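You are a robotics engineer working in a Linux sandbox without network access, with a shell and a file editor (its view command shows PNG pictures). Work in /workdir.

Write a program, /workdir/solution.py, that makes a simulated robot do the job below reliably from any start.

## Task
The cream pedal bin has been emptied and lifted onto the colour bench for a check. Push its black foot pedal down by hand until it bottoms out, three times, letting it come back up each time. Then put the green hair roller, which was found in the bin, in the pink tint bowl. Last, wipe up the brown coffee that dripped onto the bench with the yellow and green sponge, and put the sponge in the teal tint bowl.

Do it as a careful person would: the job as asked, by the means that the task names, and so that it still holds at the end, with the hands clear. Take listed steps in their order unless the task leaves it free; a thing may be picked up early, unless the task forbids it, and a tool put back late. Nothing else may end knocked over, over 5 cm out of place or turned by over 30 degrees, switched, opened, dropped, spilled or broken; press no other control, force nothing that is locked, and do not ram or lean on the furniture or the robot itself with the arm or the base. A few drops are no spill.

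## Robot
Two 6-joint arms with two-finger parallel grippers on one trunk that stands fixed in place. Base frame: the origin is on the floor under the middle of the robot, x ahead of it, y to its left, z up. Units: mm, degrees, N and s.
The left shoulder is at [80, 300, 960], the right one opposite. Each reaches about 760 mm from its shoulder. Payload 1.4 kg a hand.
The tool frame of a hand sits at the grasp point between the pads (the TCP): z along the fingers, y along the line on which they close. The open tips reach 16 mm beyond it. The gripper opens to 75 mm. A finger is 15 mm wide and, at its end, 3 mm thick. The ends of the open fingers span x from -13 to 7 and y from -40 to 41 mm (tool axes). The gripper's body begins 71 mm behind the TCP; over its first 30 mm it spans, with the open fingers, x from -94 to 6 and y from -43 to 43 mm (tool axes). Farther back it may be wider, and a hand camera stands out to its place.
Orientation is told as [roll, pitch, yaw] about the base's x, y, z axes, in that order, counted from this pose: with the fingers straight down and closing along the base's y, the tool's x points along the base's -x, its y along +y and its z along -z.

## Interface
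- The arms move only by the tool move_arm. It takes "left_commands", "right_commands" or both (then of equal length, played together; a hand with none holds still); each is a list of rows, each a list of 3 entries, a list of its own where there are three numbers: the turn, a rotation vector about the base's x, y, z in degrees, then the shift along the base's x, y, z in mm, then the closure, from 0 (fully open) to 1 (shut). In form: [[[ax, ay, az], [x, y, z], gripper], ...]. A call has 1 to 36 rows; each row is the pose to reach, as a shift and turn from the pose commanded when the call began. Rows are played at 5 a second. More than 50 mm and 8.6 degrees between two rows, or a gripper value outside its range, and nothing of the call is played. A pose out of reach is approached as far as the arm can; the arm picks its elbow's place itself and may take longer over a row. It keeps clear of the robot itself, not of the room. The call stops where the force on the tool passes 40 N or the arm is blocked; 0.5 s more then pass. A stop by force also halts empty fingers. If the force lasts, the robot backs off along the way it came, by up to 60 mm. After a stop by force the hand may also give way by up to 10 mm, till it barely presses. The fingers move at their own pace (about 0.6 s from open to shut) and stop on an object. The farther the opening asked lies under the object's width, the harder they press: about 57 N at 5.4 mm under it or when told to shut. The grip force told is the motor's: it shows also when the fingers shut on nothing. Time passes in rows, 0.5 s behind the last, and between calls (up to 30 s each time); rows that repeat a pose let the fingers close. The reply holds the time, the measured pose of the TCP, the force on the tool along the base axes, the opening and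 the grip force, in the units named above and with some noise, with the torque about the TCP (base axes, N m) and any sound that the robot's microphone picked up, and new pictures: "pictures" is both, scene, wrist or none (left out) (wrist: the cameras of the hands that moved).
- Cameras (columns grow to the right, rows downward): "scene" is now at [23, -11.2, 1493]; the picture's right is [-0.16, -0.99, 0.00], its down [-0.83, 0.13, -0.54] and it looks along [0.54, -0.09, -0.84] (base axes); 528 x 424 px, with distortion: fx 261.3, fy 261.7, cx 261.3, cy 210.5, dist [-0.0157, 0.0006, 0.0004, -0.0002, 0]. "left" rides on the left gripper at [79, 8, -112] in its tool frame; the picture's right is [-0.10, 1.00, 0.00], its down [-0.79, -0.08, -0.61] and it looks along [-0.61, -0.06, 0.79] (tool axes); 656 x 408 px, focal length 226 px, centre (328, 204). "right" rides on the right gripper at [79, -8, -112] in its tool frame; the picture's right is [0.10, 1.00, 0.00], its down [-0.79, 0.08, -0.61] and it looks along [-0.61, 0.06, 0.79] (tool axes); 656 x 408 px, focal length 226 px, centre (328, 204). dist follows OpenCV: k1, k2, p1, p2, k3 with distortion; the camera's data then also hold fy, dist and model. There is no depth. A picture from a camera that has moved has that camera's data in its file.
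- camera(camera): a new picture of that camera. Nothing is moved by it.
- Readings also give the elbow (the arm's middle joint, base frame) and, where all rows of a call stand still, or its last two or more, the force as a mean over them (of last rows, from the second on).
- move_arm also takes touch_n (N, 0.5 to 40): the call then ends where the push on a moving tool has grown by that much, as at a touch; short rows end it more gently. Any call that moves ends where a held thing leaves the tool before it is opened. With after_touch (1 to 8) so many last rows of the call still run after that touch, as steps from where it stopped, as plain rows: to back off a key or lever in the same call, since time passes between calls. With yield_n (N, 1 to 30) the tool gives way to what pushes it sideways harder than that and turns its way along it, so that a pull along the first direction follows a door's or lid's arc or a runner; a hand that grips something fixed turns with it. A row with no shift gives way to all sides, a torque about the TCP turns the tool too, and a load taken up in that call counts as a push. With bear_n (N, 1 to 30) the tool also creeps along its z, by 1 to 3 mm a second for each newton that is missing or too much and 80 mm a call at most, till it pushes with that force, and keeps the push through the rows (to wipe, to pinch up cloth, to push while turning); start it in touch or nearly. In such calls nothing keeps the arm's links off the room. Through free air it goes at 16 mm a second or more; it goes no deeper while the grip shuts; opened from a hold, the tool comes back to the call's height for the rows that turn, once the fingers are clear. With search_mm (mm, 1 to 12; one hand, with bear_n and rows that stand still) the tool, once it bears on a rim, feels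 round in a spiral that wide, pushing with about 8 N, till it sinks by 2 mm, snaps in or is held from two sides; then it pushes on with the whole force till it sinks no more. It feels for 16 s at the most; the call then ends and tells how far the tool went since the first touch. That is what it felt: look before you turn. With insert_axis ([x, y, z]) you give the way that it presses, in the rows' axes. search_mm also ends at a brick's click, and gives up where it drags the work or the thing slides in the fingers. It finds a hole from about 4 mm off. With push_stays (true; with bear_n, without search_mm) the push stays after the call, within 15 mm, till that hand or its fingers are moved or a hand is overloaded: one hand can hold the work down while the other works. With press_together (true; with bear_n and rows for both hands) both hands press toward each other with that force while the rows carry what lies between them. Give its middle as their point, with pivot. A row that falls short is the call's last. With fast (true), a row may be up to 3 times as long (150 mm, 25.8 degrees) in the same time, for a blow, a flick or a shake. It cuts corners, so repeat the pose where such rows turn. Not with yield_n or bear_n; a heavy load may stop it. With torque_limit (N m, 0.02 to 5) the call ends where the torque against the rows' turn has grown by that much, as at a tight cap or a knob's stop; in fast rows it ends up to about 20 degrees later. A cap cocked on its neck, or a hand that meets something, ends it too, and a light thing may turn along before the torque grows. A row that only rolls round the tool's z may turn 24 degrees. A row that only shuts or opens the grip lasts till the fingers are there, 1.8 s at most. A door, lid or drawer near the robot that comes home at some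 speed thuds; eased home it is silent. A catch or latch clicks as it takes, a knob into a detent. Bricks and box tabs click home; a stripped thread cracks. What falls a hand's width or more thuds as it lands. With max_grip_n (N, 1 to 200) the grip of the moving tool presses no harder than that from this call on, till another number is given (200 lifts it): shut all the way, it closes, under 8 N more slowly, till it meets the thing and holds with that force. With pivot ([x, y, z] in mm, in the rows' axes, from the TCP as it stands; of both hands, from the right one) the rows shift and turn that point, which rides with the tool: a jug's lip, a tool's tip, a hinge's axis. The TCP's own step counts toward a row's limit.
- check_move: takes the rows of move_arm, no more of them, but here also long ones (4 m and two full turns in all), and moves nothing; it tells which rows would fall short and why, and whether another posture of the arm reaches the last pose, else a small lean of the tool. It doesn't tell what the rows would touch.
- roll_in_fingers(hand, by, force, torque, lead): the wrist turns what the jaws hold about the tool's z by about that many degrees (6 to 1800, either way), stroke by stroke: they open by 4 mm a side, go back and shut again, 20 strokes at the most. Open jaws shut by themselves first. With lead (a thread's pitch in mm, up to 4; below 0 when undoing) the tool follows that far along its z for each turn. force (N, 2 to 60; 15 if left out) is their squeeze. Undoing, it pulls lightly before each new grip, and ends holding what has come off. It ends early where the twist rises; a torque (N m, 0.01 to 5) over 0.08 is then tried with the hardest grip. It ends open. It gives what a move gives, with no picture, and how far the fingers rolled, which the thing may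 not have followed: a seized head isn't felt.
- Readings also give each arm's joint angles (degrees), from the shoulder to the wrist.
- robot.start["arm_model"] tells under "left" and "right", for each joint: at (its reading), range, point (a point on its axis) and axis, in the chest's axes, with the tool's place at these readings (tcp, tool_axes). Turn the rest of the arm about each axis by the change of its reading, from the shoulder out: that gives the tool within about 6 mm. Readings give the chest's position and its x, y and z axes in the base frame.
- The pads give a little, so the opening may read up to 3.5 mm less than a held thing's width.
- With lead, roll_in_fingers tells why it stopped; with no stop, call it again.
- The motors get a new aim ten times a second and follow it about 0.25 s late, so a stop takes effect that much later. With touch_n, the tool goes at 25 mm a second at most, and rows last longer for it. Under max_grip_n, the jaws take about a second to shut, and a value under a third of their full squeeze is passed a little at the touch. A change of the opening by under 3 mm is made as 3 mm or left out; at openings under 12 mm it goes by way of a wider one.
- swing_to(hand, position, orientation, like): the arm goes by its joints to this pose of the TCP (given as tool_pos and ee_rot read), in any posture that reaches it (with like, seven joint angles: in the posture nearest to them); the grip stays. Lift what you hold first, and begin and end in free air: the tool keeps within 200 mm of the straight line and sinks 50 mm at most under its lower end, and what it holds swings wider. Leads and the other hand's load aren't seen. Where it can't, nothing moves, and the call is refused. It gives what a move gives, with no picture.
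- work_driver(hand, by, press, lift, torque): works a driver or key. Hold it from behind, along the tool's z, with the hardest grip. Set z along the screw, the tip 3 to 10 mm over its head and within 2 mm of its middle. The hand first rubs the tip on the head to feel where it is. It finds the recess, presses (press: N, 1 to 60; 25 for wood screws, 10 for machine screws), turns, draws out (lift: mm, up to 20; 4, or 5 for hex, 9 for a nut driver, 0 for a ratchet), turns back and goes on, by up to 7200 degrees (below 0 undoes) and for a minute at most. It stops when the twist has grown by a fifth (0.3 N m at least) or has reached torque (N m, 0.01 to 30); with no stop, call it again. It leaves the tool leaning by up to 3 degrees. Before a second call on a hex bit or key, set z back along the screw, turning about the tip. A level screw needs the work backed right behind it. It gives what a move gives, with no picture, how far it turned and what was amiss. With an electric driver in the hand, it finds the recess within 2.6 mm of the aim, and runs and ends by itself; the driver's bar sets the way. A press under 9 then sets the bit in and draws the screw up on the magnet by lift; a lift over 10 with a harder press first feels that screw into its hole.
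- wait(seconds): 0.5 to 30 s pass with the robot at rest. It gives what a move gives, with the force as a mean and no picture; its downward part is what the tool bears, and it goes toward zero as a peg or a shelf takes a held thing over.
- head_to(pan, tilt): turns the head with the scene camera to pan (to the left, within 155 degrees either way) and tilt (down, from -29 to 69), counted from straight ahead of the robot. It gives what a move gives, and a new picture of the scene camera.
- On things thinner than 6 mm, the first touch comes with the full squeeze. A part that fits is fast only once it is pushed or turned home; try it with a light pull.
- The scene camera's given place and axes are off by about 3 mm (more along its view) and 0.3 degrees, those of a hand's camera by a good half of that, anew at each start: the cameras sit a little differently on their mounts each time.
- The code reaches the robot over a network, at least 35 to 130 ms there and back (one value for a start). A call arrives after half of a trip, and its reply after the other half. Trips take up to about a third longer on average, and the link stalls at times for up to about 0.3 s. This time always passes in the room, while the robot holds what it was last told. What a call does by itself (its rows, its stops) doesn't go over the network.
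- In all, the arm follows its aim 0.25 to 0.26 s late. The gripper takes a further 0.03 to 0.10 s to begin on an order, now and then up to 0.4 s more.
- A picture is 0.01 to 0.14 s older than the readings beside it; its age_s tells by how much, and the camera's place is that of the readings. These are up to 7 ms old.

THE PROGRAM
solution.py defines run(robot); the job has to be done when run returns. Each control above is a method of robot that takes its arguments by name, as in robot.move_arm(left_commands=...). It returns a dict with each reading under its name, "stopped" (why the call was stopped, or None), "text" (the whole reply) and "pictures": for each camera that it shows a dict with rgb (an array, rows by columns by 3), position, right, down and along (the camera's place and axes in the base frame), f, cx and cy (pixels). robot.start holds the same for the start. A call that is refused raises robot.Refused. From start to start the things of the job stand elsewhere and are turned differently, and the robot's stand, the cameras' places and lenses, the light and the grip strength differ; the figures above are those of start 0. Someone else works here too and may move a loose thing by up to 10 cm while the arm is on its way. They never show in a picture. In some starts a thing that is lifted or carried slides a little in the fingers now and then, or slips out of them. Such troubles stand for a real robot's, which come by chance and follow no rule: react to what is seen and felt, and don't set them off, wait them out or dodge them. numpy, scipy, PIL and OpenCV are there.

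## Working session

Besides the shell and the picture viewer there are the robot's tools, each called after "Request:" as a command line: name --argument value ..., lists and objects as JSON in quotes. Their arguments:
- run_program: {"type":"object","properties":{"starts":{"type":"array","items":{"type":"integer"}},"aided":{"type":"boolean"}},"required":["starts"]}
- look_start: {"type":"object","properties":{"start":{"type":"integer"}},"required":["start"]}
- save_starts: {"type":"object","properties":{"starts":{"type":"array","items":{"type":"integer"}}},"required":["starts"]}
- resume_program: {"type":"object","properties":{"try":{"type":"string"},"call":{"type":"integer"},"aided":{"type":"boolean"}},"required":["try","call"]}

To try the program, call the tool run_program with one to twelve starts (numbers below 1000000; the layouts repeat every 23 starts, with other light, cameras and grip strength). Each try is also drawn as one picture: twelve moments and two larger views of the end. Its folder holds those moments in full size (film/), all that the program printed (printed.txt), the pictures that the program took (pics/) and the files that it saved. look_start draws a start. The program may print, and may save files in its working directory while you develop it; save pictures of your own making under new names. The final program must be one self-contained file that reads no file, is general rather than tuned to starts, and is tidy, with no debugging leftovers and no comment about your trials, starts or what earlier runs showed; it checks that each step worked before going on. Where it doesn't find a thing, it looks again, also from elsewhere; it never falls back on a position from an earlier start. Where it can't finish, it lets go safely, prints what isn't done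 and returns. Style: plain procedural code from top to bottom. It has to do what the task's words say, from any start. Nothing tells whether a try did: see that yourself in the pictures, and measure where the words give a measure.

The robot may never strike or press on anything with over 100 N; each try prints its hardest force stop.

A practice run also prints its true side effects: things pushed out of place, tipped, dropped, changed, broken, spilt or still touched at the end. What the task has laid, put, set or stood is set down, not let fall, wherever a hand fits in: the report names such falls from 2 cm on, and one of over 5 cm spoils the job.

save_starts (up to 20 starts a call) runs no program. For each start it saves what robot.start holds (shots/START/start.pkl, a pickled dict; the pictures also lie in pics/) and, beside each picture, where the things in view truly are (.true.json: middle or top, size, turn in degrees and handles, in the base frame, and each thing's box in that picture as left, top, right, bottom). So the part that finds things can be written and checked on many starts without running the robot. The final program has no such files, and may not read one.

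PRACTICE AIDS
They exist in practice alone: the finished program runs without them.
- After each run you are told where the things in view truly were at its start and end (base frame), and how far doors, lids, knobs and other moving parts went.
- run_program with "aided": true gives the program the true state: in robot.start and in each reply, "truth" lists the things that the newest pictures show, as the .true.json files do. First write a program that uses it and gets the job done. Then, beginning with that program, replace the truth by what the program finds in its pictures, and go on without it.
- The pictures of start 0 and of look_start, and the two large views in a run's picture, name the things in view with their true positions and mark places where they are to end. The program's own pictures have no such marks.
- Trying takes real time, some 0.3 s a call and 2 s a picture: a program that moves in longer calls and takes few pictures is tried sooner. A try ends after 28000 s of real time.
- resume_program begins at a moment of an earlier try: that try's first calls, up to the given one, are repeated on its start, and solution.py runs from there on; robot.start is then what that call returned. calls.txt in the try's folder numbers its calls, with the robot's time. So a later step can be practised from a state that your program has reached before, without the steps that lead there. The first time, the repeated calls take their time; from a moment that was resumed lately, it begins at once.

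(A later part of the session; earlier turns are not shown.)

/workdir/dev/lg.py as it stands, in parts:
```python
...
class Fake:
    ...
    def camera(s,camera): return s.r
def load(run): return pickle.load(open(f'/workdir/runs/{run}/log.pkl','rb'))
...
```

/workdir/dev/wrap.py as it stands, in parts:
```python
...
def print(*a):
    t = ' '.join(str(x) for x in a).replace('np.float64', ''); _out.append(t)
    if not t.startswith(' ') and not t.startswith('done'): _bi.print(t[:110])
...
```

Request:
run_program --starts '[34,38,39,41,44,45]' --aided true

```text
start 34: the program ran to its end; ended at 258 s after 121 calls; force stops 0; side effects: none; picture: runs/012_start34/film.png
truly, at the start (base frame, mm): pedal middle [561.0, -24.0, 899.0], turned to -0.0 degrees (shut 0.0, open 6.0); hair roller middle [521.0, -125.0, 887.0], turned -123.0 degrees; tint bowl middle [528.0, -349.0, 888.0], turned 125.0 degrees; sponge middle [505.0, 62.0, 876.0]; tint bowl middle [722.0, 183.0, 888.0], turned -90.0 degrees; tint brush middle [515.0, 511.0, 863.0], turned 0.0 degrees; tint brush middle [515.0, 581.0, 863.0], turned 0.0 degrees; middle right top colour drawer middle [597.0, -418.0, 660.0], slid to 0.0 (shut 0.0, open 352.0); tint bowl middle [722.0, 363.0, 888.0], turned -90.0 degrees; kitchen scale tare button middle [674.0, 486.0, 879.0], slid to -0.0 (shut 0.0, open 2.0); hair tress middle [794.0, -322.0, 863.0], its own corners [[665.0, -279.0, 863.0], [663.0, -354.0, 863.0], [923.0, -359.0, 863.0], [924.0, -284.0, 863.0]], 100% lying open; hair tress middle [794.0, -222.0, 863.0], its own corners [[665.0, -179.0, 863.0], [663.0, -254.0, 864.0], [922.0, -259.0, 863.0], [924.0, -184.0, 863.0]], 100% lying open; hair tress middle [794.0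, -422.0, 863.0], its own corners [[665.0, -379.0, 863.0], [663.0, -454.0, 863.0], [923.0, -459.0, 863.0], [924.0, -384.0, 864.0]], 100% lying open; pedal bin middle [711.0, -24.0, 1032.0], turned -90.0 degrees; kitchen scale middle [760.0, 541.0, 869.0], turned -90.0 degrees; middle left colour door middle [438.0, 177.0, 458.0], turned to 0.0 degrees (shut 0.0, open 100.0)
truly, at the end (base frame, mm): pedal middle [561.0, -24.0, 899.0], turned to -0.0 degrees (shut 0.0, open 6.0); hair roller middle [538.0, -365.0, 891.0], turned -180.0 degrees; tint bowl middle [528.0, -349.0, 888.0], turned 125.0 degrees; sponge middle [719.0, 198.0, 900.0]; tint bowl middle [719.0, 182.0, 888.0], turned -88.0 degrees; tint brush middle [515.0, 511.0, 863.0], turned 0.0 degrees; tint brush middle [515.0, 581.0, 863.0], turned 0.0 degrees; colour cream tube middle [546.0, 740.0, 869.0], turned -90.0 degrees
truly, parts that move: pedal turns from 0 (shut) to 6 (open) degrees: -0 at the start, -0 to 6.5 on the way, -0 at the end; middle right top colour drawer slides from 0 (shut) to 352 (open) mm: 0 at the start, 0 to 0 on the way, 0 at the end; kitchen scale tare button slides from 0 (shut) to 2 (open) mm: -0 at the start, -0 to -0 on the way, -0 at the end; middle left colour door turns from 0 (shut) to 100 (open) degrees: 0 at the start, 0 to 0 on the way, 0 at the end; pedal bin lid turns from 0 (shut) to 94 (open) degrees: -0 at the start, -0 to 33.5 on the way, -0 at the end; 30 vol developer pump slides from 0 (shut) to 13 (open) mm: -0 at the start, -0 to -0 on the way, -0 at the end; flat iron arm turns from 9 (shut) to 0 (open) degrees: 9 at the start, 9 to 9 on the way, 9 at the end; foil feed button slides from 0 (shut) to 3 (open) mm: -0 at the start, -0 to -0 on the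 way, -0 at the end

start 38: the program ran to its end; ended at 311 s after 176 calls; force stops 0; side effects: roller on the floor; picture: runs/012_start38/film.png
truly, at the start (base frame, mm): pedal middle [536.0, -55.0, 899.0], turned to -0.0 degrees (shut 0.0, open 6.0); hair roller middle [502.0, -152.0, 887.0], turned 13.0 degrees; tint bowl middle [484.0, -352.0, 888.0], turned 54.0 degrees; sponge middle [471.0, 90.0, 876.0]; tint bowl middle [682.0, 163.0, 888.0], turned 174.0 degrees; tint brush middle [490.0, 480.0, 863.0], turned 0.0 degrees; tint brush middle [490.0, 550.0, 863.0], turned 0.0 degrees; tint bowl middle [697.0, 332.0, 888.0], turned -90.0 degrees; kitchen scale middle [735.0, 510.0, 869.0], turned -90.0 degrees; middle right top colour drawer middle [597.0, -468.0, 660.0], slid to 0.0 (shut 0.0, open 352.0); colour cream tube middle [546.0, 690.0, 869.0], turned -90.0 degrees; tube cap middle [610.0, 690.0, 874.0], turned -90.0 degrees
truly, at the end (base frame, mm): pedal middle [536.0, -55.0, 899.0], turned to -0.0 degrees (shut 0.0, open 6.0); tint bowl middle [484.0, -352.0, 888.0], turned 54.0 degrees; sponge middle [699.0, 163.0, 900.0]; tint bowl middle [680.0, 163.0, 888.0], turned 176.0 degrees; tint brush middle [490.0, 550.0, 863.0], turned 0.0 degrees; tint brush middle [490.0, 480.0, 863.0], turned 0.0 degrees; colour cream tube middle [546.0, 690.0, 869.0], turned -90.0 degrees; colour cream tube middle [546.0, 745.0, 869.0], turned -90.0 degrees
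truly, parts that move: pedal turns from 0 (shut) to 6 (open) degrees: -0 at the start, -0 to 6.5 on the way, -0 at the end; middle right top colour drawer slides from 0 (shut) to 352 (open) mm: 0 at the start, 0 to 0 on the way, 0 at the end; wringer crank turns from 0 (shut) to 360 (open) degrees: 0 at the start, 0 to 0 on the way, 0 at the end; pedal bin lid turns from 0 (shut) to 94 (open) degrees: -0 at the start, -0 to 21.8 on the way, -0 at the end; 30 vol developer pump slides from 0 (shut) to 13 (open) mm: -0 at the start, -0 to -0 on the way, -0 at the end; foil feed button slides from 0 (shut) to 3 (open) mm: -0 at the start, -0 to -0 on the way, -0 at the end; middle left colour door turns from 0 (shut) to 100 (open) degrees: 0 at the start, 0 to 0 on the way, 0 at the end; 20 vol developer pump slides from 0 (shut) to 13 (open) mm: -0 at the start, -0 to -0 on the way, -0 at the end
right arm: stopped in row 13 (right hand): the held thing left the tool; the commanded pose is now the measure
the roller is not in the fingers
not found: roller
not found: roller
not found: roller
not found: roller
not found: roller
not found: roller
NOT DONE: put the roller in the pink bowl

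start 39: the program ran to its end; ended at 322 s after 160 calls; force stops 0; side effects: none; picture: runs/012_start39/film.png
truly, at the start (base frame, mm): pedal middle [538.0, -5.0, 899.0], turned to -0.0 degrees (shut 0.0, open 6.0); hair roller middle [475.0, -59.0, 887.0], turned 124.0 degrees; tint bowl middle [533.0, -313.0, 888.0], turned -158.0 degrees; sponge middle [497.0, 84.0, 876.0]; tint bowl middle [699.0, 202.0, 888.0], turned -90.0 degrees; tint brush middle [492.0, 530.0, 863.0], turned 0.0 degrees; tint bowl middle [699.0, 382.0, 888.0], turned -90.0 degrees; middle right top colour drawer middle [597.0, -418.0, 660.0], slid to 0.0 (shut 0.0, open 352.0); tint brush middle [492.0, 600.0, 863.0], turned 0.0 degrees; kitchen scale tare button middle [651.0, 505.0, 879.0], slid to -0.0 (shut 0.0, open 2.0); hair tress middle [794.0, -322.0, 863.0], its own corners [[665.0, -279.0, 863.0], [663.0, -354.0, 863.0], [923.0, -359.0, 863.0], [924.0, -284.0, 863.0]], 100% lying open; hair tress middle [794.0, -222.0, 863.0], its own corners [[665.0, -179.0, 863.0], [663.0, -254.0, 864.0], [922.0, -259.0, 863.0], [924.0, -184.0, 863.0]], 100% lying open; hair tress middle [794.0, -422.0, 863.0], its own corners [[665.0, -379.0, 863.0], [663.0, -454.0, 863.0], [923.0, -459.0, 863.0], [924.0, -384.0, 864.0]], 100% lying open; pedal bin middle [688.0, -5.0, 1032.0], turned -90.0 degrees; kitchen scale middle [737.0, 560.0, 869.0], turned -90.0 degrees; middle left colour door middle [438.0, 177.0, 458.0], turned to 0.0 degrees (shut 0.0, open 100.0)
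truly, at the end (base frame, mm): pedal middle [538.0, -5.0, 899.0], turned to -0.0 degrees (shut 0.0, open 6.0); hair roller middle [525.0, -361.0, 891.0], turned 86.0 degrees; tint bowl middle [509.0, -367.0, 888.0], turned -157.0 degrees; sponge middle [699.0, 219.0, 900.0]; tint bowl middle [699.0, 202.0, 888.0], turned -90.0 degrees; tint brush middle [492.0, 530.0, 863.0], turned 0.0 degrees; tint brush middle [492.0, 600.0, 863.0], turned 0.0 degrees
truly, parts that move: pedal turns from 0 (shut) to 6 (open) degrees: -0 at the start, -0 to 6.5 on the way, -0 at the end; middle right top colour drawer slides from 0 (shut) to 352 (open) mm: 0 at the start, 0 to 0 on the way, 0 at the end; kitchen scale tare button slides from 0 (shut) to 2 (open) mm: -0 at the start, -0 to -0 on the way, -0 at the end; middle left colour door turns from 0 (shut) to 100 (open) degrees: 0 at the start, 0 to 0 on the way, 0 at the end; pedal bin lid turns from 0 (shut) to 94 (open) degrees: -0 at the start, -0 to 39.7 on the way, -0 at the end; 30 vol developer pump slides from 0 (shut) to 13 (open) mm: -0 at the start, -0 to -0 on the way, -0 at the end; flat iron arm turns from 9 (shut) to 0 (open) degrees: 9 at the start, 9 to 9 on the way, 9 at the end; wringer crank turns from 0 (shut) to 360 (open) degrees: 0 at the start, 0 to 0 on the way, 0 at the end
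NOT DONE: wipe up the coffee

start 41: the program ran to its end; ended at 242 s after 122 calls; force stops 0; side effects: none; picture: runs/012_start41/film.png
truly, at the start (base frame, mm): pedal middle [561.0, 30.0, 899.0], turned to -0.0 degrees (shut 0.0, open 6.0); hair roller middle [515.0, -65.0, 887.0], turned -145.0 degrees; tint bowl middle [531.0, -322.0, 888.0], turned -149.0 degrees; sponge middle [523.0, 98.0, 876.0]; tint bowl middle [722.0, 237.0, 888.0], turned -90.0 degrees; tint brush middle [515.0, 565.0, 863.0], turned 0.0 degrees; middle right top colour drawer middle [597.0, -368.0, 660.0], slid to 0.0 (shut 0.0, open 352.0); tint bowl middle [722.0, 417.0, 888.0], turned -90.0 degrees; tint brush middle [515.0, 635.0, 863.0], turned 0.0 degrees; kitchen scale tare button middle [674.0, 540.0, 879.0], slid to -0.0 (shut 0.0, open 2.0); hair tress middle [794.0, -272.0, 863.0], its own corners [[665.0, -229.0, 863.0], [663.0, -304.0, 863.0], [923.0, -309.0, 863.0], [924.0, -234.0, 863.0]], 100% lying open; hair tress middle [794.0, -372.0, 863.0], its own corners [[665.0, -329.0, 863.0], [663.0, -404.0, 863.0], [923.0, -409.0, 863.0], [924.0, -334.0, 864.0]], 100% lying open; hair tress middle [794.0, -172.0, 863.0], its own corners [[665.0, -129.0, 863.0], [663.0, -204.0, 864.0], [922.0, -209.0, 863.0], [924.0, -134.0, 863.0]], 100% lying open; pedal bin middle [711.0, 30.0, 1032.0], turned -90.0 degrees; middle left colour door middle [438.0, 227.0, 458.0], turned to 0.0 degrees (shut 0.0, open 100.0)
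truly, at the end (base frame, mm): pedal middle [561.0, 30.0, 899.0], turned to -0.0 degrees (shut 0.0, open 6.0); hair roller middle [549.0, -315.0, 891.0], turned 178.0 degrees; tint bowl middle [531.0, -322.0, 888.0], turned -149.0 degrees; sponge middle [720.0, 255.0, 899.0]; tint bowl middle [721.0, 237.0, 888.0], turned -90.0 degrees; tint brush middle [515.0, 565.0, 863.0], turned 0.0 degrees; tint brush middle [515.0, 635.0, 863.0], turned 0.0 degrees; paddle brush middle [470.0, -826.0, 874.0], turned -93.0 degrees
truly, parts that move: pedal turns from 0 (shut) to 6 (open) degrees: -0 at the start, -0 to 5.4 on the way, -0 at the end; middle right top colour drawer slides from 0 (shut) to 352 (open) mm: 0 at the start, 0 to 0 on the way, 0 at the end; kitchen scale tare button slides from 0 (shut) to 2 (open) mm: -0 at the start, -0 to -0 on the way, -0 at the end; middle left colour door turns from 0 (shut) to 100 (open) degrees: 0 at the start, 0 to 0 on the way, 0 at the end; pedal bin lid turns from 0 (shut) to 94 (open) degrees: -0 at the start, -0 to 41.9 on the way, -0 at the end; 30 vol developer pump slides from 0 (shut) to 13 (open) mm: -0 at the start, -0 to -0 on the way, -0 at the end; flat iron arm turns from 9 (shut) to 0 (open) degrees: 9 at the start, 9 to 9 on the way, 9 at the end; foil feed button slides from 0 (shut) to 3 (open) mm: -0 at the start, -0 to -0 on the way, -0 at the end

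start 44: the program ran to its end; ended at 239 s after 117 calls; force stops 0; side effects: none; picture: runs/012_start44/film.png
truly, at the start (base frame, mm): pedal middle [546.0, -55.0, 899.0], turned to -0.0 degrees (shut 0.0, open 6.0); hair roller middle [473.0, -223.0, 887.0], turned 108.0 degrees; tint bowl middle [572.0, -394.0, 888.0], turned -88.0 degrees; sponge middle [549.0, 131.0, 876.0]; tint bowl middle [706.0, 152.0, 888.0], turned -90.0 degrees; tint brush middle [499.0, 480.0, 863.0], turned 0.0 degrees; tint brush middle [499.0, 550.0, 863.0], turned 0.0 degrees; tint bowl middle [706.0, 332.0, 888.0], turned -90.0 degrees; middle right top colour drawer middle [597.0, -468.0, 660.0], slid to 0.0 (shut 0.0, open 352.0); pedal bin middle [696.0, -55.0, 1032.0], turned -90.0 degrees; hair tress middle [794.0, -272.0, 863.0], its own corners [[665.0, -229.0, 863.0], [663.0, -304.0, 864.0], [922.0, -309.0, 863.0], [924.0, -234.0, 863.0]], 100% lying open; hair tress middle [794.0, -372.0, 863.0], its own corners [[665.0, -329.0, 863.0], [663.0, -404.0, 863.0], [923.0, -409.0, 863.0], [924.0, -334.0, 863.0]], 100% lying open; kitchen scale middle [744.0, 510.0, 869.0], turned -90.0 degrees; hair tress middle [794.0, -472.0, 863.0], its own corners [[665.0, -429.0, 863.0], [663.0, -504.0, 863.0], [923.0, -509.0, 863.0], [924.0, -434.0, 864.0]], 100% lying open
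truly, at the end (base frame, mm): pedal middle [546.0, -55.0, 899.0], turned to -0.0 degrees (shut 0.0, open 6.0); hair roller middle [569.0, -375.0, 891.0], turned 90.0 degrees; tint bowl middle [572.0, -394.0, 888.0], turned -88.0 degrees; sponge middle [706.0, 167.0, 899.0]; tint bowl middle [706.0, 151.0, 888.0], turned -88.0 degrees; tint brush middle [499.0, 550.0, 863.0], turned 0.0 degrees; tint brush middle [499.0, 480.0, 863.0], turned 0.0 degrees; colour cream tube middle [546.0, 690.0, 869.0], turned -90.0 degrees; colour cream tube middle [546.0, 745.0, 869.0], turned -90.0 degrees
truly, parts that move: pedal turns from 0 (shut) to 6 (open) degrees: -0 at the start, -0 to 6.5 on the way, -0 at the end; middle right top colour drawer slides from 0 (shut) to 352 (open) mm: 0 at the start, 0 to 0 on the way, 0 at the end; wringer crank turns from 0 (shut) to 360 (open) degrees: 0 at the start, 0 to 0 on the way, 0 at the end; pedal bin lid turns from 0 (shut) to 94 (open) degrees: -0 at the start, -0 to 30.1 on the way, -0 at the end; 30 vol developer pump slides from 0 (shut) to 13 (open) mm: -0 at the start, -0 to -0 on the way, -0 at the end; flat iron arm turns from 9 (shut) to 0 (open) degrees: 9 at the start, 9 to 9 on the way, 9 at the end; foil feed button slides from 0 (shut) to 3 (open) mm: -0 at the start, -0 to -0 on the way, -0 at the end; 20 vol developer pump slides from 0 (shut) to 13 (open) mm: -0 at the start, -0 to -0 on the way, -0 at the end

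start 45: the program ran to its end; ended at 240 s after 116 calls; force stops 0; side effects: none; picture: runs/012_start45/film.png
truly, at the start (base frame, mm): pedal middle [561.0, 12.0, 899.0], turned to -0.0 degrees (shut 0.0, open 6.0); hair roller middle [496.0, -130.0, 887.0], turned 149.0 degrees; tint bowl middle [545.0, -323.0, 888.0], turned -173.0 degrees; sponge middle [516.0, 126.0, 876.0]; tint bowl middle [722.0, 219.0, 888.0], turned -90.0 degrees; tint brush middle [515.0, 547.0, 863.0], turned 0.0 degrees; middle right top colour drawer middle [597.0, -418.0, 660.0], slid to 0.0 (shut 0.0, open 352.0); tint bowl middle [722.0, 399.0, 888.0], turned -90.0 degrees; tint brush middle [515.0, 617.0, 863.0], turned 0.0 degrees; kitchen scale tare button middle [674.0, 522.0, 879.0], slid to -0.0 (shut 0.0, open 2.0); hair tress middle [794.0, -322.0, 863.0], its own corners [[665.0, -279.0, 863.0], [663.0, -354.0, 863.0], [923.0, -359.0, 863.0], [924.0, -284.0, 863.0]], 100% lying open; hair tress middle [794.0, -222.0, 863.0], its own corners [[665.0, -179.0, 863.0], [663.0, -254.0, 864.0], [922.0, -259.0, 863.0], [924.0, -184.0, 863.0]], 100% lying open; hair tress middle [794.0, -422.0, 863.0], its own corners [[665.0, -379.0, 863.0], [663.0, -454.0, 863.0], [923.0, -459.0, 863.0], [924.0, -384.0, 864.0]], 100% lying open; pedal bin middle [711.0, 12.0, 1032.0], turned -90.0 degrees
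truly, at the end (base frame, mm): pedal middle [561.0, 12.0, 899.0], turned to -0.0 degrees (shut 0.0, open 6.0); hair roller middle [560.0, -321.0, 891.0], turned 121.0 degrees; tint bowl middle [545.0, -323.0, 888.0], turned -173.0 degrees; sponge middle [724.0, 238.0, 897.0]; tint bowl middle [722.0, 219.0, 888.0], turned -90.0 degrees; tint brush middle [515.0, 547.0, 863.0], turned 0.0 degrees; tint brush middle [515.0, 617.0, 863.0], turned 0.0 degrees; colour cream tube middle [546.0, 740.0, 869.0], turned -90.0 degrees
truly, parts that move: pedal turns from 0 (shut) to 6 (open) degrees: -0 at the start, -0 to 6.5 on the way, -0 at the end; middle right top colour drawer slides from 0 (shut) to 352 (open) mm: 0 at the start, 0 to 0 on the way, 0 at the end; kitchen scale tare button slides from 0 (shut) to 2 (open) mm: -0 at the start, -0 to -0 on the way, -0 at the end; pedal bin lid turns from 0 (shut) to 94 (open) degrees: -0 at the start, -0 to 29.1 on the way, -0 at the end; 30 vol developer pump slides from 0 (shut) to 13 (open) mm: -0 at the start, -0 to -0 on the way, -0 at the end; foil feed button slides from 0 (shut) to 3 (open) mm: -0 at the start, -0 to -0 on the way, -0 at the end; flat iron arm turns from 9 (shut) to 0 (open) degrees: 9 at the start, 9 to 9 on the way, 9 at the end; middle left colour door turns from 0 (shut) to 100 (open) degrees: 0 at the start, 0 to 0 on the way, 0 at the end
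```

```bash
cd /workdir && echo ---38; cat runs/012_start38/dev.txt | cut -c1-220 | head -90
```

```text
---38
      T 1 1.6 hair roller [502, -152, 887] 0
      T 1 1.6 pink [484, -352, 888] 0
      T 1 1.6 sponge [471, 90, 876] None
      T 1 1.6 teal [682, 163, 888] 0
   press plan 25.85403189644389 left (0, 0, 35, -85)
   sight bin overlap 0.92 shift [-8.2 14.5  1.5] turn [-0.8  3.   3.2] dyaw -0.6
   sight bin overlap 0.92 shift [-6.2 11.7 -4. ] turn [-1.   3.2  3.2] dyaw -0.2
   push 8.0 travel 1.2 [-6.  2.  1.] [-3.8, 3.0, 6.8]  [0.0]
   push 11.0 travel 2.4 [-7.  2.  0.] [-2.3, 1.3, 11.1]  [0.0]
   push 14.0 travel 5.9 [-8.  3. -3.] [-0.2, -1.4, 13.5]  [0.4]
   push 17.0 travel 13.8 [ -9.   3. -11.] [-1.3, -0.2, 15.5]  [2.1]
      call 19 36.7 ['heard: click']
   push 20.0 travel 34.2 [ -9.   3. -32.] [1.6, -1.5, 16.4] heard: click [6.5]
   push 23.0 travel 39.5 [-11.   4. -37.] [-0.2, -1.4, 24.6]  [6.5]
   push 26.0 travel 44.0 [-12.   4. -41.] [-3.7, 1.8, 26.5]  [6.5]
      call 23 47.8 ['heard: thud']
   push 14.0 travel 4.2 [-8.  2. -2.] [-1.6, 1.1, 13.9]  [0.0]
   push 17.0 travel 9.6 [-8.  3. -7.] [-0.2, -0.3, 15.4]  [1.1]
      call 31 65.7 ['heard: click']
   push 20.0 travel 33.0 [ -9.   2. -31.] [-2.5, -0.4, 21.4] heard: click [6.5]
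   push 23.0 travel 39.5 [-10.   3. -37.] [-0.7, -1.2, 23.0]  [6.5]
   push 26.0 travel 43.9 [-12.   4. -41.] [-1.1, -0.5, 27.8]  [6.5]
      call 35 76.9 ['heard: thud']
   push 14.0 travel 3.8 [-8.  2. -2.] [0.1, -1.1, 14.5]  [0.1]
   push 17.0 travel 11.5 [-9.  3. -9.] [-1.0, -1.1, 15.0]  [1.6]
      call 43 94.5 ['heard: click']
   push 20.0 travel 32.4 [ -9.   2. -30.] [0.8, -0.7, 15.5] heard: click [6.5]
   push 23.0 travel 38.4 [-11.   4. -36.] [-0.9, 0.5, 23.5]  [6.5]
   push 26.0 travel 43.5 [-12.   4. -41.] [-3.3, 1.8, 26.8]  [6.5]
      call 47 105.3 ['heard: thud']
   grip plan {'score': (17.55), 'gap': (18.07996692395227), 'hand': 'right', 'p': array([ 499.06532036, -146.33645179,  893.        ]), 'heading': (34.28896343376081), 'tilt': 30, 'dev': (0, 0)}
   sight roller overlap 0.95 shift [-4.5  4.5 -4.4] turn [-0.4  0.1  0.1] dyaw -0.7
   sight roller overlap 0.96 shift [-4.   3.7 -3.5] turn [-0.4  0.1  0.1] dyaw -0.0
   sight roller overlap 0.94 shift [-3.   3.8 -1.1] turn [-0.4  0.2  0.1] dyaw -0.1
   miss [ 2.4 -1.   2.6]
   sight roller overlap 0.94 shift [-3.   3.7 -1.5] turn [-0.4  0.2  0.1] dyaw -0.3
   miss [-0.2 -0.2 -0.2]
      T 63 139.5 hair roller [503, -152, 888] 0
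      T 64 141.5 hair roller [502, -152, 958] 1
   sits 0.96 slid [-1.8  1.  -0.3] middle [2.5 0.  4.7] tilt 30 grip 39.1 13.8
   sits 0.95 slid [-0.5  0.8 -0.2] middle [0.7 0.  5.7] tilt 30 grip 39.1 13.8
   bowl plan (0, 0, 0, 0, 55, array([ 467., -360.,  897.]))
      T 67 145.9 hair roller [-370, -216, 32] 105
      call 67 145.9 ['heard: thud']
right arm: stopped in row 13 (right hand): the held thing left the tool; the commanded pose is now the measured one
      T 68 148.5 hair roller [-963, -256, 17] 90
the roller is not in the fingers
not found: roller
not found: roller
not found: roller
not found: roller
not found: roller
not found: roller
   grip plan {'score': (16.3249395361064), 'gap': (30.69515492759144), 'hand': 'left', 'p': array([469.61387248,  95.46747158, 880.        ]), 'heading': (29.301012638547395), 'tilt': 40, 'dev': (0, 0)}
   sight sponge overlap 0.96 shift [-0.1  7.8 -6. ] turn [-2.2 -1.8  2.6] dyaw 0.0
   sight sponge overlap 0.96 shift [ 1.1  7.9 -4.3] turn [-2.5 -1.6  2.8] dyaw -0.0
   sight sponge overlap 0.96 shift [ 1.9  9.4 -4.8] turn [-2.5 -1.7  2.9] dyaw -0.0
   sight sponge overlap 0.94 shift [ 2.8 10.1 -3.8] turn [-2.6 -1.1  3.3] dyaw -0.0
   miss [1.5 0.2 4. ]
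   sight sponge overlap 0.96 shift [ 4.  11.6 -4. ] turn [-2.5 -1.2  3.4] dyaw -0.0
   miss [ 1.8  1.4 -1.6]
      T 140 230.5 sponge [471, 91, 878] None
      T 141 232.7 sponge [469, 92, 949] None
      T 142 None sponge [469, 92, 950] None
   sits 0.82 slid [-0.6  7.  -0.2] middle [ 2.9 -0.   0.7] tilt 40 grip 33.8 11.6
   wipe plan (-15, 29, (69.0), (107.0))
      T 143 235.9 sponge [544, 264, 918] None
      T 144 237.6 sponge [544, 262, 888] None
      T 145 239.4 sponge [540, 263, 877] None
   wipe height -7.184668455263591
      T 146 247.3 sponge [500, 179, 876] None
      T 147 255.1 sponge [539, 223, 877] None
      T 148 256.1 sponge [545, 239, 877] None
      T 149 258.1 sponge [553, 261, 912] None
   wipe plan (-15, 29, (69.0), (107.0))
      T 150 259.4 sponge [545, 261, 921] None
      T 151 261.1 sponge [544, 261, 887] None
      T 152 262.9 sponge [538, 262, 877] None
   wipe height -6.784668455263613
      T 153 270.8 sponge [501, 180, 876] None
      T 154 278.7 sponge [538, 227, 877] None
      T 155 279.5 sponge [543, 239, 877] None
      T 156 281.6 sponge [552, 264, 912] None
      T 157 283.7 sponge [507, 344, 918] None
   brownness 0.016 1.0
   sits 0.82 slid [0.4 3.1 0.6] middle [2.4 0.  7.7] tilt 40 grip 33.8 11.0
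   bowl plan (0, 0, 8, 14, 22, array([695., 169., 906.]))
      T 160 287.4 sponge [642, 164, 979] None
   sight teal bowl overlap 0.96 shift [1.2 5.8 0.1] turn [-2.1  2.4  3.2] dyaw -0.0
   bowl plan (0, 0, 4, 10, 21, array([695., 168., 906.]))
```

```bash
cd /workdir && echo ---41; cat runs/012_start41/dev.txt | cut -c1-220 | head -50; echo ---39; cat runs/012_start39/dev.txt | cut -c1-200 | tail -70
```

```text
---41
      T 1 1.6 hair roller [515, -65, 887] 0
      T 1 1.6 pink [531, -322, 888] 0
      T 1 1.6 sponge [523, 98, 876] None
   press plan 17.717728704945387 left (0, 15, 35, -60)
   sight bin overlap 0.92 shift [ 1.1 -2.1  3.6] turn [ 4.2 -0.7 -2.8] dyaw 0.6
   sight bin overlap 0.92 shift [-3.2 -4.   5.7] turn [ 4.5 -0.5 -2.7] dyaw -0.2
   sight bin overlap 0.92 shift [-2.8 -4.   4.9] turn [ 4.9 -0.4 -2.7] dyaw -0.1
   push 8.0 travel 0.6 [-5.  0.  3.] [-1.1, -0.6, 8.0]  [0.0]
   push 11.0 travel 1.8 [-5.  0.  2.] [2.0, -2.3, 12.6]  [0.0]
   push 14.0 travel 5.5 [-6.  1. -2.] [-3.6, 2.0, 14.2]  [0.5]
   push 17.0 travel 10.0 [-6.  1. -7.] [-0.6, -0.6, 16.7]  [1.3]
      T 20 35.1 sponge [524, 98, 876] None
   push 20.0 travel 17.2 [ -7.   2. -14.] [-3.0, 0.9, 18.2]  [2.8]
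      T 21 36.4 sponge [525, 97, 878] None
      call 21 36.4 ['heard: click']
   push 23.0 travel 26.6 [ -9.   3. -23.] [-0.8, -0.8, 20.9] heard: click [4.3]
      T 22 37.8 sponge [525, 96, 879] None
   push 26.0 travel 36.4 [-10.   3. -33.] [-1.6, -0.2, 24.4]  [5.0]
      T 23 39.2 sponge [526, 96, 879] None
   push 29.0 travel 39.5 [-10.   3. -36.] [-1.9, -1.0, 30.8]  [5.4]
      T 24 42.7 sponge [523, 98, 876] None
      call 25 44.9 ['heard: thud']
   push 17.0 travel 6.8 [-5.  3. -3.] [-3.0, 0.8, 14.3]  [0.6]
   push 20.0 travel 14.2 [ -6.   3. -11.] [-0.6, -0.6, 17.7]  [2.0]
      T 33 61.6 sponge [524, 97, 877] None
      call 33 61.6 ['heard: click']
   push 23.0 travel 24.8 [ -7.   4. -21.] [-0.2, -1.1, 20.5] heard: click [3.9]
      T 34 63.0 sponge [525, 96, 879] None
   push 26.0 travel 35.5 [ -7.   4. -32.] [1.1, -0.9, 26.1]  [5.0]
      T 35 64.3 sponge [526, 96, 879] None
   push 29.0 travel 39.3 [ -8.   5. -36.] [0.8, -2.3, 29.7]  [5.4]
      T 36 67.9 sponge [523, 98, 876] None
      call 37 70.3 ['heard: thud']
   push 17.0 travel 6.1 [-5.  3. -2.] [-2.8, -0.2, 14.9]  [0.5]
   push 20.0 travel 15.1 [ -6.   4. -11.] [1.2, -2.2, 17.4]  [2.1]
      T 45 87.1 sponge [524, 98, 877] None
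      call 45 87.1 ['heard: click']
   push 23.0 travel 25.2 [ -7.   4. -22.] [-0.9, 0.3, 20.8] heard: click [4.0]
      T 46 88.5 sponge [525, 97, 879] None
   push 26.0 travel 35.1 [ -9.   4. -31.] [-1.3, -0.1, 23.8]  [5.0]
      T 47 89.9 sponge [526, 97, 879] None
   push 29.0 travel 39.5 [ -9.   5. -36.] [1.9, -1.8, 29.7]  [5.4]
      T 48 93.5 sponge [523, 99, 876] None
      call 49 96.0 ['heard: thud']
   grip plan {'score': (18.0), 'gap': (23.42469627827062), 'hand': 'right', 'p': array([511.10177907, -61.91794584, 893.        ]), 'heading': (27.82415198067904), 'tilt': 30, 'dev': (0, 0)}
   sight roller overlap 0.95 shift [-2.2  1.5 -7. ] turn [0.8 1.1 0.2] dyaw -1.7
   sight roller overlap 0.95 shift [-1.9  0.8 -6.8] turn [0.9 1.2 0.2] dyaw -1.4
   sight roller overlap 0.95 shift [-1.1 -0.3 -4.9] turn [0.9 1.3 0.2] dyaw -2.2
   miss [ 0.2 -2.   3.4]
   sight roller overlap 0.94 shift [-0.8 -0.5 -5.2] turn [1.  1.4 0.2] dyaw -2.6
---39
   wipe height -2.385452234238983
      T 102 207.6 sponge [516, 245, 877] None
      T 103 215.2 sponge [540, 320, 877] None
      T 104 217.2 sponge [543, 327, 917] None
      T 105 219.1 sponge [504, 405, 917] None
   brownness 0.041 1.0
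   wipe plan (0, 39, (48.0), (50.0))
      T 107 220.8 sponge [526, 357, 923] None
      T 108 222.4 sponge [527, 357, 886] None
      T 109 224.2 sponge [525, 355, 878] None
   wipe height -3.385452234238983
      T 110 231.9 sponge [526, 343, 876] None
      T 111 234.7 sponge [531, 346, 877] None
      T 112 236.6 sponge [534, 357, 915] None
      T 113 238.2 sponge [507, 406, 916] None
   brownness 0.041 1.0
   wipe plan (0, 39, (48.0), (50.0))
      T 115 239.9 sponge [526, 356, 923] None
      T 116 241.4 sponge [528, 355, 885] None
      T 117 243.2 sponge [525, 354, 878] None
   wipe height -2.685452234239051
      T 118 251.0 sponge [527, 343, 876] None
      T 119 253.7 sponge [530, 346, 877] None
      T 120 255.7 sponge [534, 356, 915] None
      T 121 257.3 sponge [506, 406, 918] None
   brownness 0.042 1.0
   wipe plan (0, 39, (51.0), (50.0))
      T 123 259.1 sponge [529, 355, 924] None
      T 124 260.6 sponge [529, 355, 885] None
      T 125 262.4 sponge [527, 355, 878] None
   wipe height -2.685452234239051
      T 126 270.1 sponge [529, 343, 876] None
      T 127 273.1 sponge [533, 348, 877] None
      T 128 275.3 sponge [536, 357, 915] None
      T 129 276.9 sponge [506, 409, 915] None
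   brownness 0.043 1.0
   wipe plan (0, 39, (48.0), (44.0))
      T 131 278.5 sponge [526, 357, 922] None
      T 132 280.1 sponge [528, 356, 885] None
      T 133 281.8 sponge [525, 356, 878] None
   wipe height -2.7854522342390737
      T 134 289.6 sponge [529, 343, 877] None
      T 135 292.4 sponge [531, 349, 877] None
      T 136 294.7 sponge [534, 354, 916] None
      T 137 296.3 sponge [506, 408, 915] None
   brownness 0.042 1.0
   sits 0.80 slid [ 1.4  2.2 -0.8] middle [7.8 0.  9.5] tilt 40 grip 33.1 8.7
   bowl plan (0, 0, 8, 14, 31, array([703., 222., 911.]))
      T 140 299.8 sponge [646, 231, 976] None
   sight teal bowl overlap 0.94 shift [ 4.2  9.5 -8.6] turn [-0.9 -0.6 -2.4] dyaw 3.2
   bowl plan (0, 0, 8, 14, 31, array([703., 222., 911.]))
      T 142 301.8 sponge [698, 215, 973] None
   sight teal bowl overlap 0.98 shift [ 1.8  5.2 -3.7] turn [ 0.7 -0.7 -2.5] dyaw 3.0
      T 144 302.7 sponge [699, 214, 968] None
   sight teal bowl overlap 0.99 shift [ 0.6  0.9 -3.5] turn [ 1.4 -0.6 -2.6] dyaw 2.8
      T 146 303.6 sponge [700, 221, 957] None
      T 147 304.5 sponge [703, 220, 969] None
   sight teal bowl overlap 0.99 shift [ 2.2  1.4 -3.8] turn [ 1.7 -0.5 -2.7] dyaw 1.7
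      T 149 307.0 sponge [702, 218, 924] None
      T 150 307.7 sponge [699, 218, 912] None
      T 151 308.6 sponge [700, 218, 910] None
      T 152 309.3 sponge [700, 218, 916] None
      T 153 310.6 sponge [700, 219, 901] None
      T 154 312.4 sponge [699, 219, 900] None
   lies_in sponge 1.0 7527.234275806688
done: press the pedal three times
done: put the roller in the pink bowl
NOT DONE: wipe up the coffee
done: put the sponge in the teal bowl
 cpu 12
```

View /workdir/runs/012_start38/film.png

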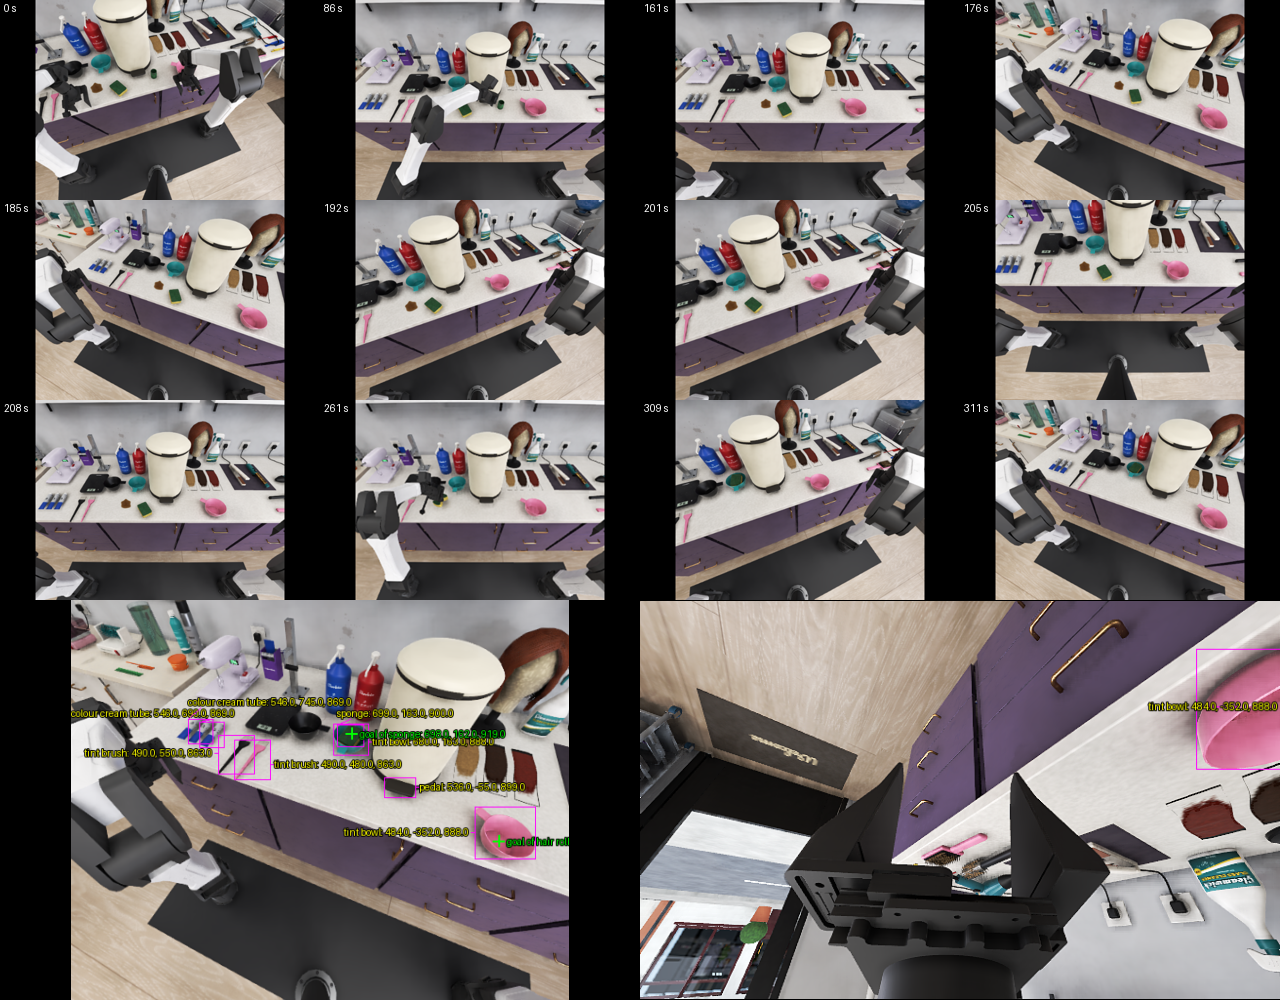

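```bash
cd /workdir && export OMP_NUM_THREADS=1 && python - <<'EOF'
import sys; sys.path.insert(0,'dev')
from lg import *
L=load('012_start38')
for i in range(62,70):
    n,k,r=L[i][:3]
    print(i,n,r.get('time'),r.get('right_tool_pos'),r.get('right_opening'),r.get('right_grasp_force'),r.get('stopped'))
    if n=='move_arm' and i==67:
        print(np.array([row[1] for row in k['right_commands']]))
        print(r['text'])
EOF
cat runs/012_start38/calls.txt | sed -n 62,72p | cut -c1-200
```

```text
62 camera None None None None None
63 move_arm 139.5 [500.5, -149.5, 893.4] 39.1 13.3 None
64 move_arm 141.5 [499.6, -149.4, 964.4] 39.1 13.8 None
65 camera None None None None None
66 camera None None None None None
67 move_arm 145.9 [422.9, -353.6, 978.1] 24.2 0.1 stopped in row 13 (right hand): the held thing left the tool; the commanded pose is now the measured one
[[  -1.6   -1.    -9.5]
 [  -3.7  -22.7   -6.3]
 [  -7.   -44.1   -3.4]
 [ -11.4  -64.9   -0.8]
 [ -16.9  -85.3    1.4]
 [ -23.4 -105.     3.2]
 [ -30.9 -124.     4.7]
 [ -39.3 -142.3    5.9]
 [ -48.6 -159.9    6.6]
 [ -58.6 -176.7    7.1]
 [ -69.4 -192.7    7.1]
 [ -80.9 -207.8    6.8]
 [ -80.9 -207.8    6.8]]
time: 145.9
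left_tool_pos: [206.5, 522.5, 1011.5]
left_ee_rot: [-2.0, -22.3, 57.0]
left_ft_force: [-0.1, -0.5, 0.3]
left_moment: [0.04, 0.04, 0.01]
left_opening: 74.7
left_grasp_force: 0.0
left_joint angles: [-58.0, -11.8, 0.0, 108.2, 61.3, 87.6, -0.9]
left_elbow: [42.1, 270.9, 1218.0]
right_tool_pos: [422.9, -353.6, 978.1]
right_ee_rot: [0.6, -29.5, -8.2]
right_ft_force: [-2.6, 1.4, -0.7]
right_moment: [-0.01, -0.01, -0.03]
right_opening: 24.2
right_grasp_force: 0.1
right_joint angles: [-8.7, 3.3, 0.0, 103.8, 43.5, 89.1, -0.4]
right_elbow: [95.0, -305.0, 1223.9]
right joints allow a turn about the tool's z of: [120.0, -120.0]
chest position: [-0.0, 0.0, 959.9]
chest axes: [[1.0, 0.0, 0.0], [0.0, 1.0, 0.0], [0.0, 0.0, 1.0]]
head pan, tilt: [-0.1, 50.0]
heard: thud
stopped in row 13 (right hand): the held thing left the tool; the commanded pose is now the measured one
68 move_arm 148.5 [412.9, -351.4, 1032.3] 24.2 0.1 None
69 move_arm 151.4 [208.1, -545.2, 1014.6] 75.0 0.0 None
62 134.6 s camera
63 139.5 s move_arm
64 141.5 s move_arm
65 141.7 s camera
66 141.8 s camera
67 145.9 s move_arm
68 148.5 s move_arm
69 151.4 s move_arm
70 151.6 s camera
71 152.9 s camera
72 155.6 s head_to
```

```bash
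cd /workdir && cat dev/lay.py; ls runs/012_start38/ runs/012_start38/film | head -40
```

```text
import json,os,numpy as np
from kin import *
def layout(T):
    W={}
    for t in T:
        c=np.array(t['centre'],float)
        if t['name']=='pedal': W['pedal']=np.array([t['pivot'][0]-245,t['pivot'][1],904.])
        if t['name']=='hair roller': W['roller']=c
        if t['name']=='sponge':
            q=np.array(t['corners'])[:,:2]; e=max((q[1]-q[0],q[2]-q[1]),key=np.linalg.norm)
            W['sponge']=c; W['syaw']=np.degrees(np.arctan2(e[1],e[0]))
    for t in T:
        if t['name']=='tint bowl':
            c=np.array(t['centre'],float); a=np.radians(t['yaw']); c[:2]-=18*np.array([np.cos(a),np.sin(a)])
            d=c[1]-W['pedal'][1]
            k='pink' if d<0 else 'teal' if d<310 else 'black'
            W[k]=c; W[k+'_yaw']=t['yaw']
    return W
def load(s): return layout(json.load(open(f'/workdir/shots/{s}/pics/000_scene.true.json'))['things'])
SS=[s for s in range(23) if s not in(4,8)]
def cyl(C,c,r,top):
    a=np.hypot(C[:,0]-c[0],C[:,1]-c[1])-r; b=C[:,2]-top
    return np.hypot(np.maximum(a,0),np.maximum(b,0))+np.minimum(np.maximum(a,b),0)
def box(C,c,yaw,hx,hy,top):
    t=np.radians(yaw); d=C[:,:2]-c[:2]
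    q=np.c_[abs(d@[np.cos(t),np.sin(t)])-hx,abs(d@[-np.sin(t),np.cos(t)])-hy,C[:,2]-top]
def clear(W,C,r,skip=()):
    d={'bench':C[:,2]-860,'bin':cyl(C,W['pedal']+[150,0,0],125,1230),'pedal':box(C,W['pedal'],0,24,40,904),
       'roller':cyl(C,W['roller'],19,915),'sponge':box(C,W['sponge'],W['syaw'],45,30,892)}
    for k in('pink','teal','black'):
        if k in W: d[k]=cyl(C,W[k],70,916)
    return {k:(v-r).min() for k,v in d.items() if k not in skip}
def ok(h,p,R,m=8):
    o=posture(h,p,R); q=o['q']
    return o['reach']>m and abs(q[3])<84 and abs(q[4])<75 and abs(q[5])<112
runs/012_start38/:
calls.txt
dev.txt
film
film.png
log.pkl
pics
printed.txt
solution.py

runs/012_start38/film:
00_0s.png
01_86s.png
02_161s.png
03_176s.png
04_185s.png
05_192s.png
06_201s.png
07_205s.png
08_208s.png
09_261s.png
10_309s.png
11_311s.png
```

```bash
cd /workdir && cp solution.py dev/solution_dev_backup.py && cat > solution.py <<'EOF'
import numpy as np
def show(r):
    t=[x for x in r.get('truth') or [] if x['name']=='hair roller']
    print(r.get('time'), r.get('right_tool_pos'), r.get('right_opening'), r.get('right_grasp_force'), [(x['centre'],x.get('tilt')) for x in t], (r.get('stopped') or '')[:50])
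def run(robot):
    show(robot.start)
    rows=np.array([[0,0,0],[-1.6,-1,-9.5],[-3.7,-22.7,-6.3],[-7,-44.1,-3.4],[-11.4,-64.9,-.8],[-16.9,-85.3,1.4],[-23.4,-105,3.2],[-30.9,-124,4.7],[-39.3,-142.3,5.9]])
    for d in np.diff(rows,axis=0):
        r=robot.move_arm(right_commands=[[[0,0,-3.0],d.tolist(),1-24/75]],pictures='wrist'); show(r)
EOF
```

```text
(no output)
```

Request:
resume_program --try "runs/012_start38" --call 64 --aided true

```text
start 38: the program ran to its end; ended at 149 s after 8 calls; force stops 0; side effects: roller is still touched; benchsponge was laid on the spill, not wiped over it; picture: runs/013_start38/film.png
truly, at the start (base frame, mm): pedal middle [536.0, -55.0, 899.0], turned to -0.0 degrees (shut 0.0, open 6.0); hair roller middle [502.0, -152.0, 887.0], turned 13.0 degrees; tint bowl middle [484.0, -352.0, 888.0], turned 54.0 degrees; sponge middle [471.0, 90.0, 876.0]; tint bowl middle [682.0, 163.0, 888.0], turned 174.0 degrees; tint brush middle [490.0, 480.0, 863.0], turned 0.0 degrees; tint brush middle [490.0, 550.0, 863.0], turned 0.0 degrees; tint bowl middle [697.0, 332.0, 888.0], turned -90.0 degrees; kitchen scale middle [735.0, 510.0, 869.0], turned -90.0 degrees; middle right top colour drawer middle [597.0, -468.0, 660.0], slid to 0.0 (shut 0.0, open 352.0); colour cream tube middle [546.0, 690.0, 869.0], turned -90.0 degrees; tube cap middle [610.0, 690.0, 874.0], turned -90.0 degrees
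truly, at the end (base frame, mm): pedal middle [536.0, -55.0, 899.0], turned to -0.0 degrees (shut 0.0, open 6.0); hair roller middle [463.0, -289.0, 968.0], turned -10.0 degrees; tint bowl middle [484.0, -352.0, 888.0], turned 54.0 degrees; sponge middle [471.0, 90.0, 876.0]; tint bowl middle [682.0, 163.0, 888.0], turned 174.0 degrees; pedal bin middle [686.0, -55.0, 1032.0], turned -90.0 degrees; tint brush middle [490.0, 550.0, 863.0], turned 0.0 degrees; tint brush middle [490.0, 480.0, 863.0], turned 0.0 degrees; hair tress middle [794.0, -272.0, 863.0], its own corners [[665.0, -229.0, 863.0], [663.0, -304.0, 864.0], [922.0, -309.0, 863.0], [924.0, -234.0, 863.0]], 100% lying open; hair tress middle [794.0, -372.0, 863.0], its own corners [[665.0, -329.0, 863.0], [663.0, -404.0, 863.0], [923.0, -409.0, 863.0], [924.0, -334.0, 863.0]], 100% lying open; middle right top colour drawer middle [597.0, -468.0, 660.0], slid to 0.0 (shut 0.0, open 352.0); hair tress middle [794.0, -472.0, 863.0], its own corners [[665.0, -429.0, 863.0], [663.0, -504.0, 863.0], [923.0, -509.0, 863.0], [924.0, -434.0, 864.0]], 100% lying open; colour cream tube middle [546.0, 690.0, 869.0], turned -90.0 degrees; pedal bin lid middle [685.0, -55.0, 1223.0], turned to -0.0 degrees (shut 0.0, open 94.0); colour cream tube middle [546.0, 745.0, 869.0], turned -90.0 degrees
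truly, parts that move: pedal turns from 0 (shut) to 6 (open) degrees: -0 at the start, -0 to 6.5 on the way, -0 at the end; middle right top colour drawer slides from 0 (shut) to 352 (open) mm: 0 at the start, 0 to 0 on the way, 0 at the end; wringer crank turns from 0 (shut) to 360 (open) degrees: 0 at the start, 0 to 0 on the way, 0 at the end; pedal bin lid turns from 0 (shut) to 94 (open) degrees: -0 at the start, -0 to 21.8 on the way, -0 at the end; 30 vol developer pump slides from 0 (shut) to 13 (open) mm: -0 at the start, -0 to -0 on the way, -0 at the end; foil feed button slides from 0 (shut) to 3 (open) mm: -0 at the start, -0 to -0 on the way, -0 at the end
141.5 [499.6, -149.5, 964.5] 39.1 13.2 [([502.0, -152.0, 958.0], 1)] 
142.4 [500.8, -150.6, 960.2] 39.1 13.0 [([503.0, -153.0, 954.0], 1)] 
143.5 [496.4, -169.6, 962.4] 39.1 13.2 [([498.0, -170.0, 956.0], 1)] 
144.3 [495.6, -191.7, 968.5] 39.1 12.9 [([497.0, -192.0, 962.0], 1)] 
145.2 [489.4, -212.3, 969.9] 39.1 13.2 [([491.0, -212.0, 964.0], 0)] 
146.0 [484.2, -231.4, 971.0] 39.1 12.6 [([486.0, -231.0, 965.0], 0)] 
146.9 [478.9, -251.5, 971.8] 39.1 13.0 [([481.0, -252.0, 966.0], 1)] 
147.7 [471.7, -271.0, 973.8] 39.1 13.5 [([473.0, -270.0, 968.0], 1)] 
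148.6 [461.5, -289.7, 974.1] 39.1 13.7 [([463.0, -289.0, 968.0], 1)]
```

```bash
cd /workdir && export OMP_NUM_THREADS=1 && python - <<'EOF'
import sys,json; sys.path.insert(0,'dev')
from lg import *
L=load('012_start38')
rows=L[67][1]['right_commands']
src='''import numpy as np
ROWS=%s
def show(r):
    t=[x for x in r.get('truth') or [] if x['name']=='hair roller']
    print(r.get('time'), r.get('right_tool_pos'), r.get('right_opening'), r.get('right_grasp_force'), [(x['centre'],x.get('tilt')) for x in t], (r.get('stopped') or '')[:50])
def run(robot):
    show(robot.start)
    show(robot.move_arm(right_commands=ROWS[:5],pictures='both'))
    for k in range(4): show(robot.camera(camera='scene'))
    for k in range(3): show(robot.wait(seconds=0.5))
''' % json.dumps(rows)
open('solution.py','w').write(src)
EOF
```

```text
(no output)
```

Request:
resume_program --try "runs/012_start38" --call 66 --aided true

```text
start 38: the program ran to its end; ended at 148 s after 8 calls; force stops 0; side effects: roller is still touched; benchsponge was laid on the spill, not wiped over it; picture: runs/014_start38/film.png
truly, at the start (base frame, mm): pedal middle [536.0, -55.0, 899.0], turned to -0.0 degrees (shut 0.0, open 6.0); hair roller middle [502.0, -152.0, 887.0], turned 13.0 degrees; tint bowl middle [484.0, -352.0, 888.0], turned 54.0 degrees; sponge middle [471.0, 90.0, 876.0]; tint bowl middle [682.0, 163.0, 888.0], turned 174.0 degrees; tint brush middle [490.0, 480.0, 863.0], turned 0.0 degrees; tint brush middle [490.0, 550.0, 863.0], turned 0.0 degrees; tint bowl middle [697.0, 332.0, 888.0], turned -90.0 degrees; kitchen scale middle [735.0, 510.0, 869.0], turned -90.0 degrees; middle right top colour drawer middle [597.0, -468.0, 660.0], slid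 to 0.0 (shut 0.0, open 352.0); colour cream tube middle [546.0, 690.0, 869.0], turned -90.0 degrees; tube cap middle [610.0, 690.0, 874.0], turned -90.0 degrees
truly, at the end (base frame, mm): pedal middle [536.0, -55.0, 899.0], turned to -0.0 degrees (shut 0.0, open 6.0); hair roller middle [486.0, -235.0, 965.0], turned -1.0 degrees; tint bowl middle [484.0, -352.0, 888.0], turned 54.0 degrees; sponge middle [471.0, 90.0, 876.0]; tint bowl middle [682.0, 163.0, 888.0], turned 174.0 degrees; pedal bin middle [686.0, -55.0, 1032.0], turned -90.0 degrees; hair tress middle [794.0, -272.0, 863.0], its own corners [[665.0, -229.0, 863.0], [663.0, -304.0, 864.0], [922.0, -309.0, 863.0], [924.0, -234.0, 863.0]], 100% lying open; tint brush middle [490.0, 550.0, 863.0], turned 0.0 degrees; tint brush middle [490.0, 480.0, 863.0], turned 0.0 degrees; hair tress middle [794.0, -372.0, 863.0], its own corners [[665.0, -329.0, 863.0], [663.0, -404.0, 863.0], [923.0, -409.0, 863.0], [924.0, -334.0, 863.0]], 100% lying open; pedal bin lid middle [685.0, -55.0, 1223.0], turned to -0.0 degrees (shut 0.0, open 94.0); middle right top colour drawer middle [597.0, -468.0, 660.0], slid to 0.0 (shut 0.0, open 352.0); hair tress middle [794.0, -472.0, 863.0], its own corners [[665.0, -429.0, 863.0], [663.0, -504.0, 863.0], [923.0, -509.0, 863.0], [924.0, -434.0, 864.0]], 100% lying open; colour cream tube middle [546.0, 690.0, 869.0], turned -90.0 degrees; colour cream tube middle [546.0, 745.0, 869.0], turned -90.0 degrees
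truly, parts that move: pedal turns from 0 (shut) to 6 (open) degrees: -0 at the start, -0 to -0 on the way, -0 at the end; middle right top colour drawer slides from 0 (shut) to 352 (open) mm: 0 at the start, 0 to 0 on the way, 0 at the end; pedal bin lid turns from 0 (shut) to 94 (open) degrees: -0 at the start, -0 to -0 on the way, -0 at the end; foil feed button slides from 0 (shut) to 3 (open) mm: -0 at the start, -0 to -0 on the way, -0 at the end
141.8 [499.8, -149.7, 964.1] 39.1 13.2 [([502.0, -152.0, 958.0], 1)] 
143.6 [484.8, -234.6, 971.4] 39.1 12.7 [([486.0, -235.0, 965.0], 1)] 
None None None None [([486.0, -235.0, 965.0], 1)] 
None None None None [([486.0, -235.0, 965.0], 1)] 
None None None None [([486.0, -235.0, 965.0], 1)] 
None None None None [([486.0, -235.0, 965.0], 1)] 
145.3 [484.8, -234.9, 971.3] 39.1 13.3 [([486.0, -235.0, 965.0], 1)] 
146.4 [484.8, -235.0, 971.2] 39.1 12.7 [([486.0, -235.0, 965.0], 1)] 
147.6 [484.8, -235.0, 971.2] 39.1 13.0 [([486.0, -235.0, 965.0], 1)]
```

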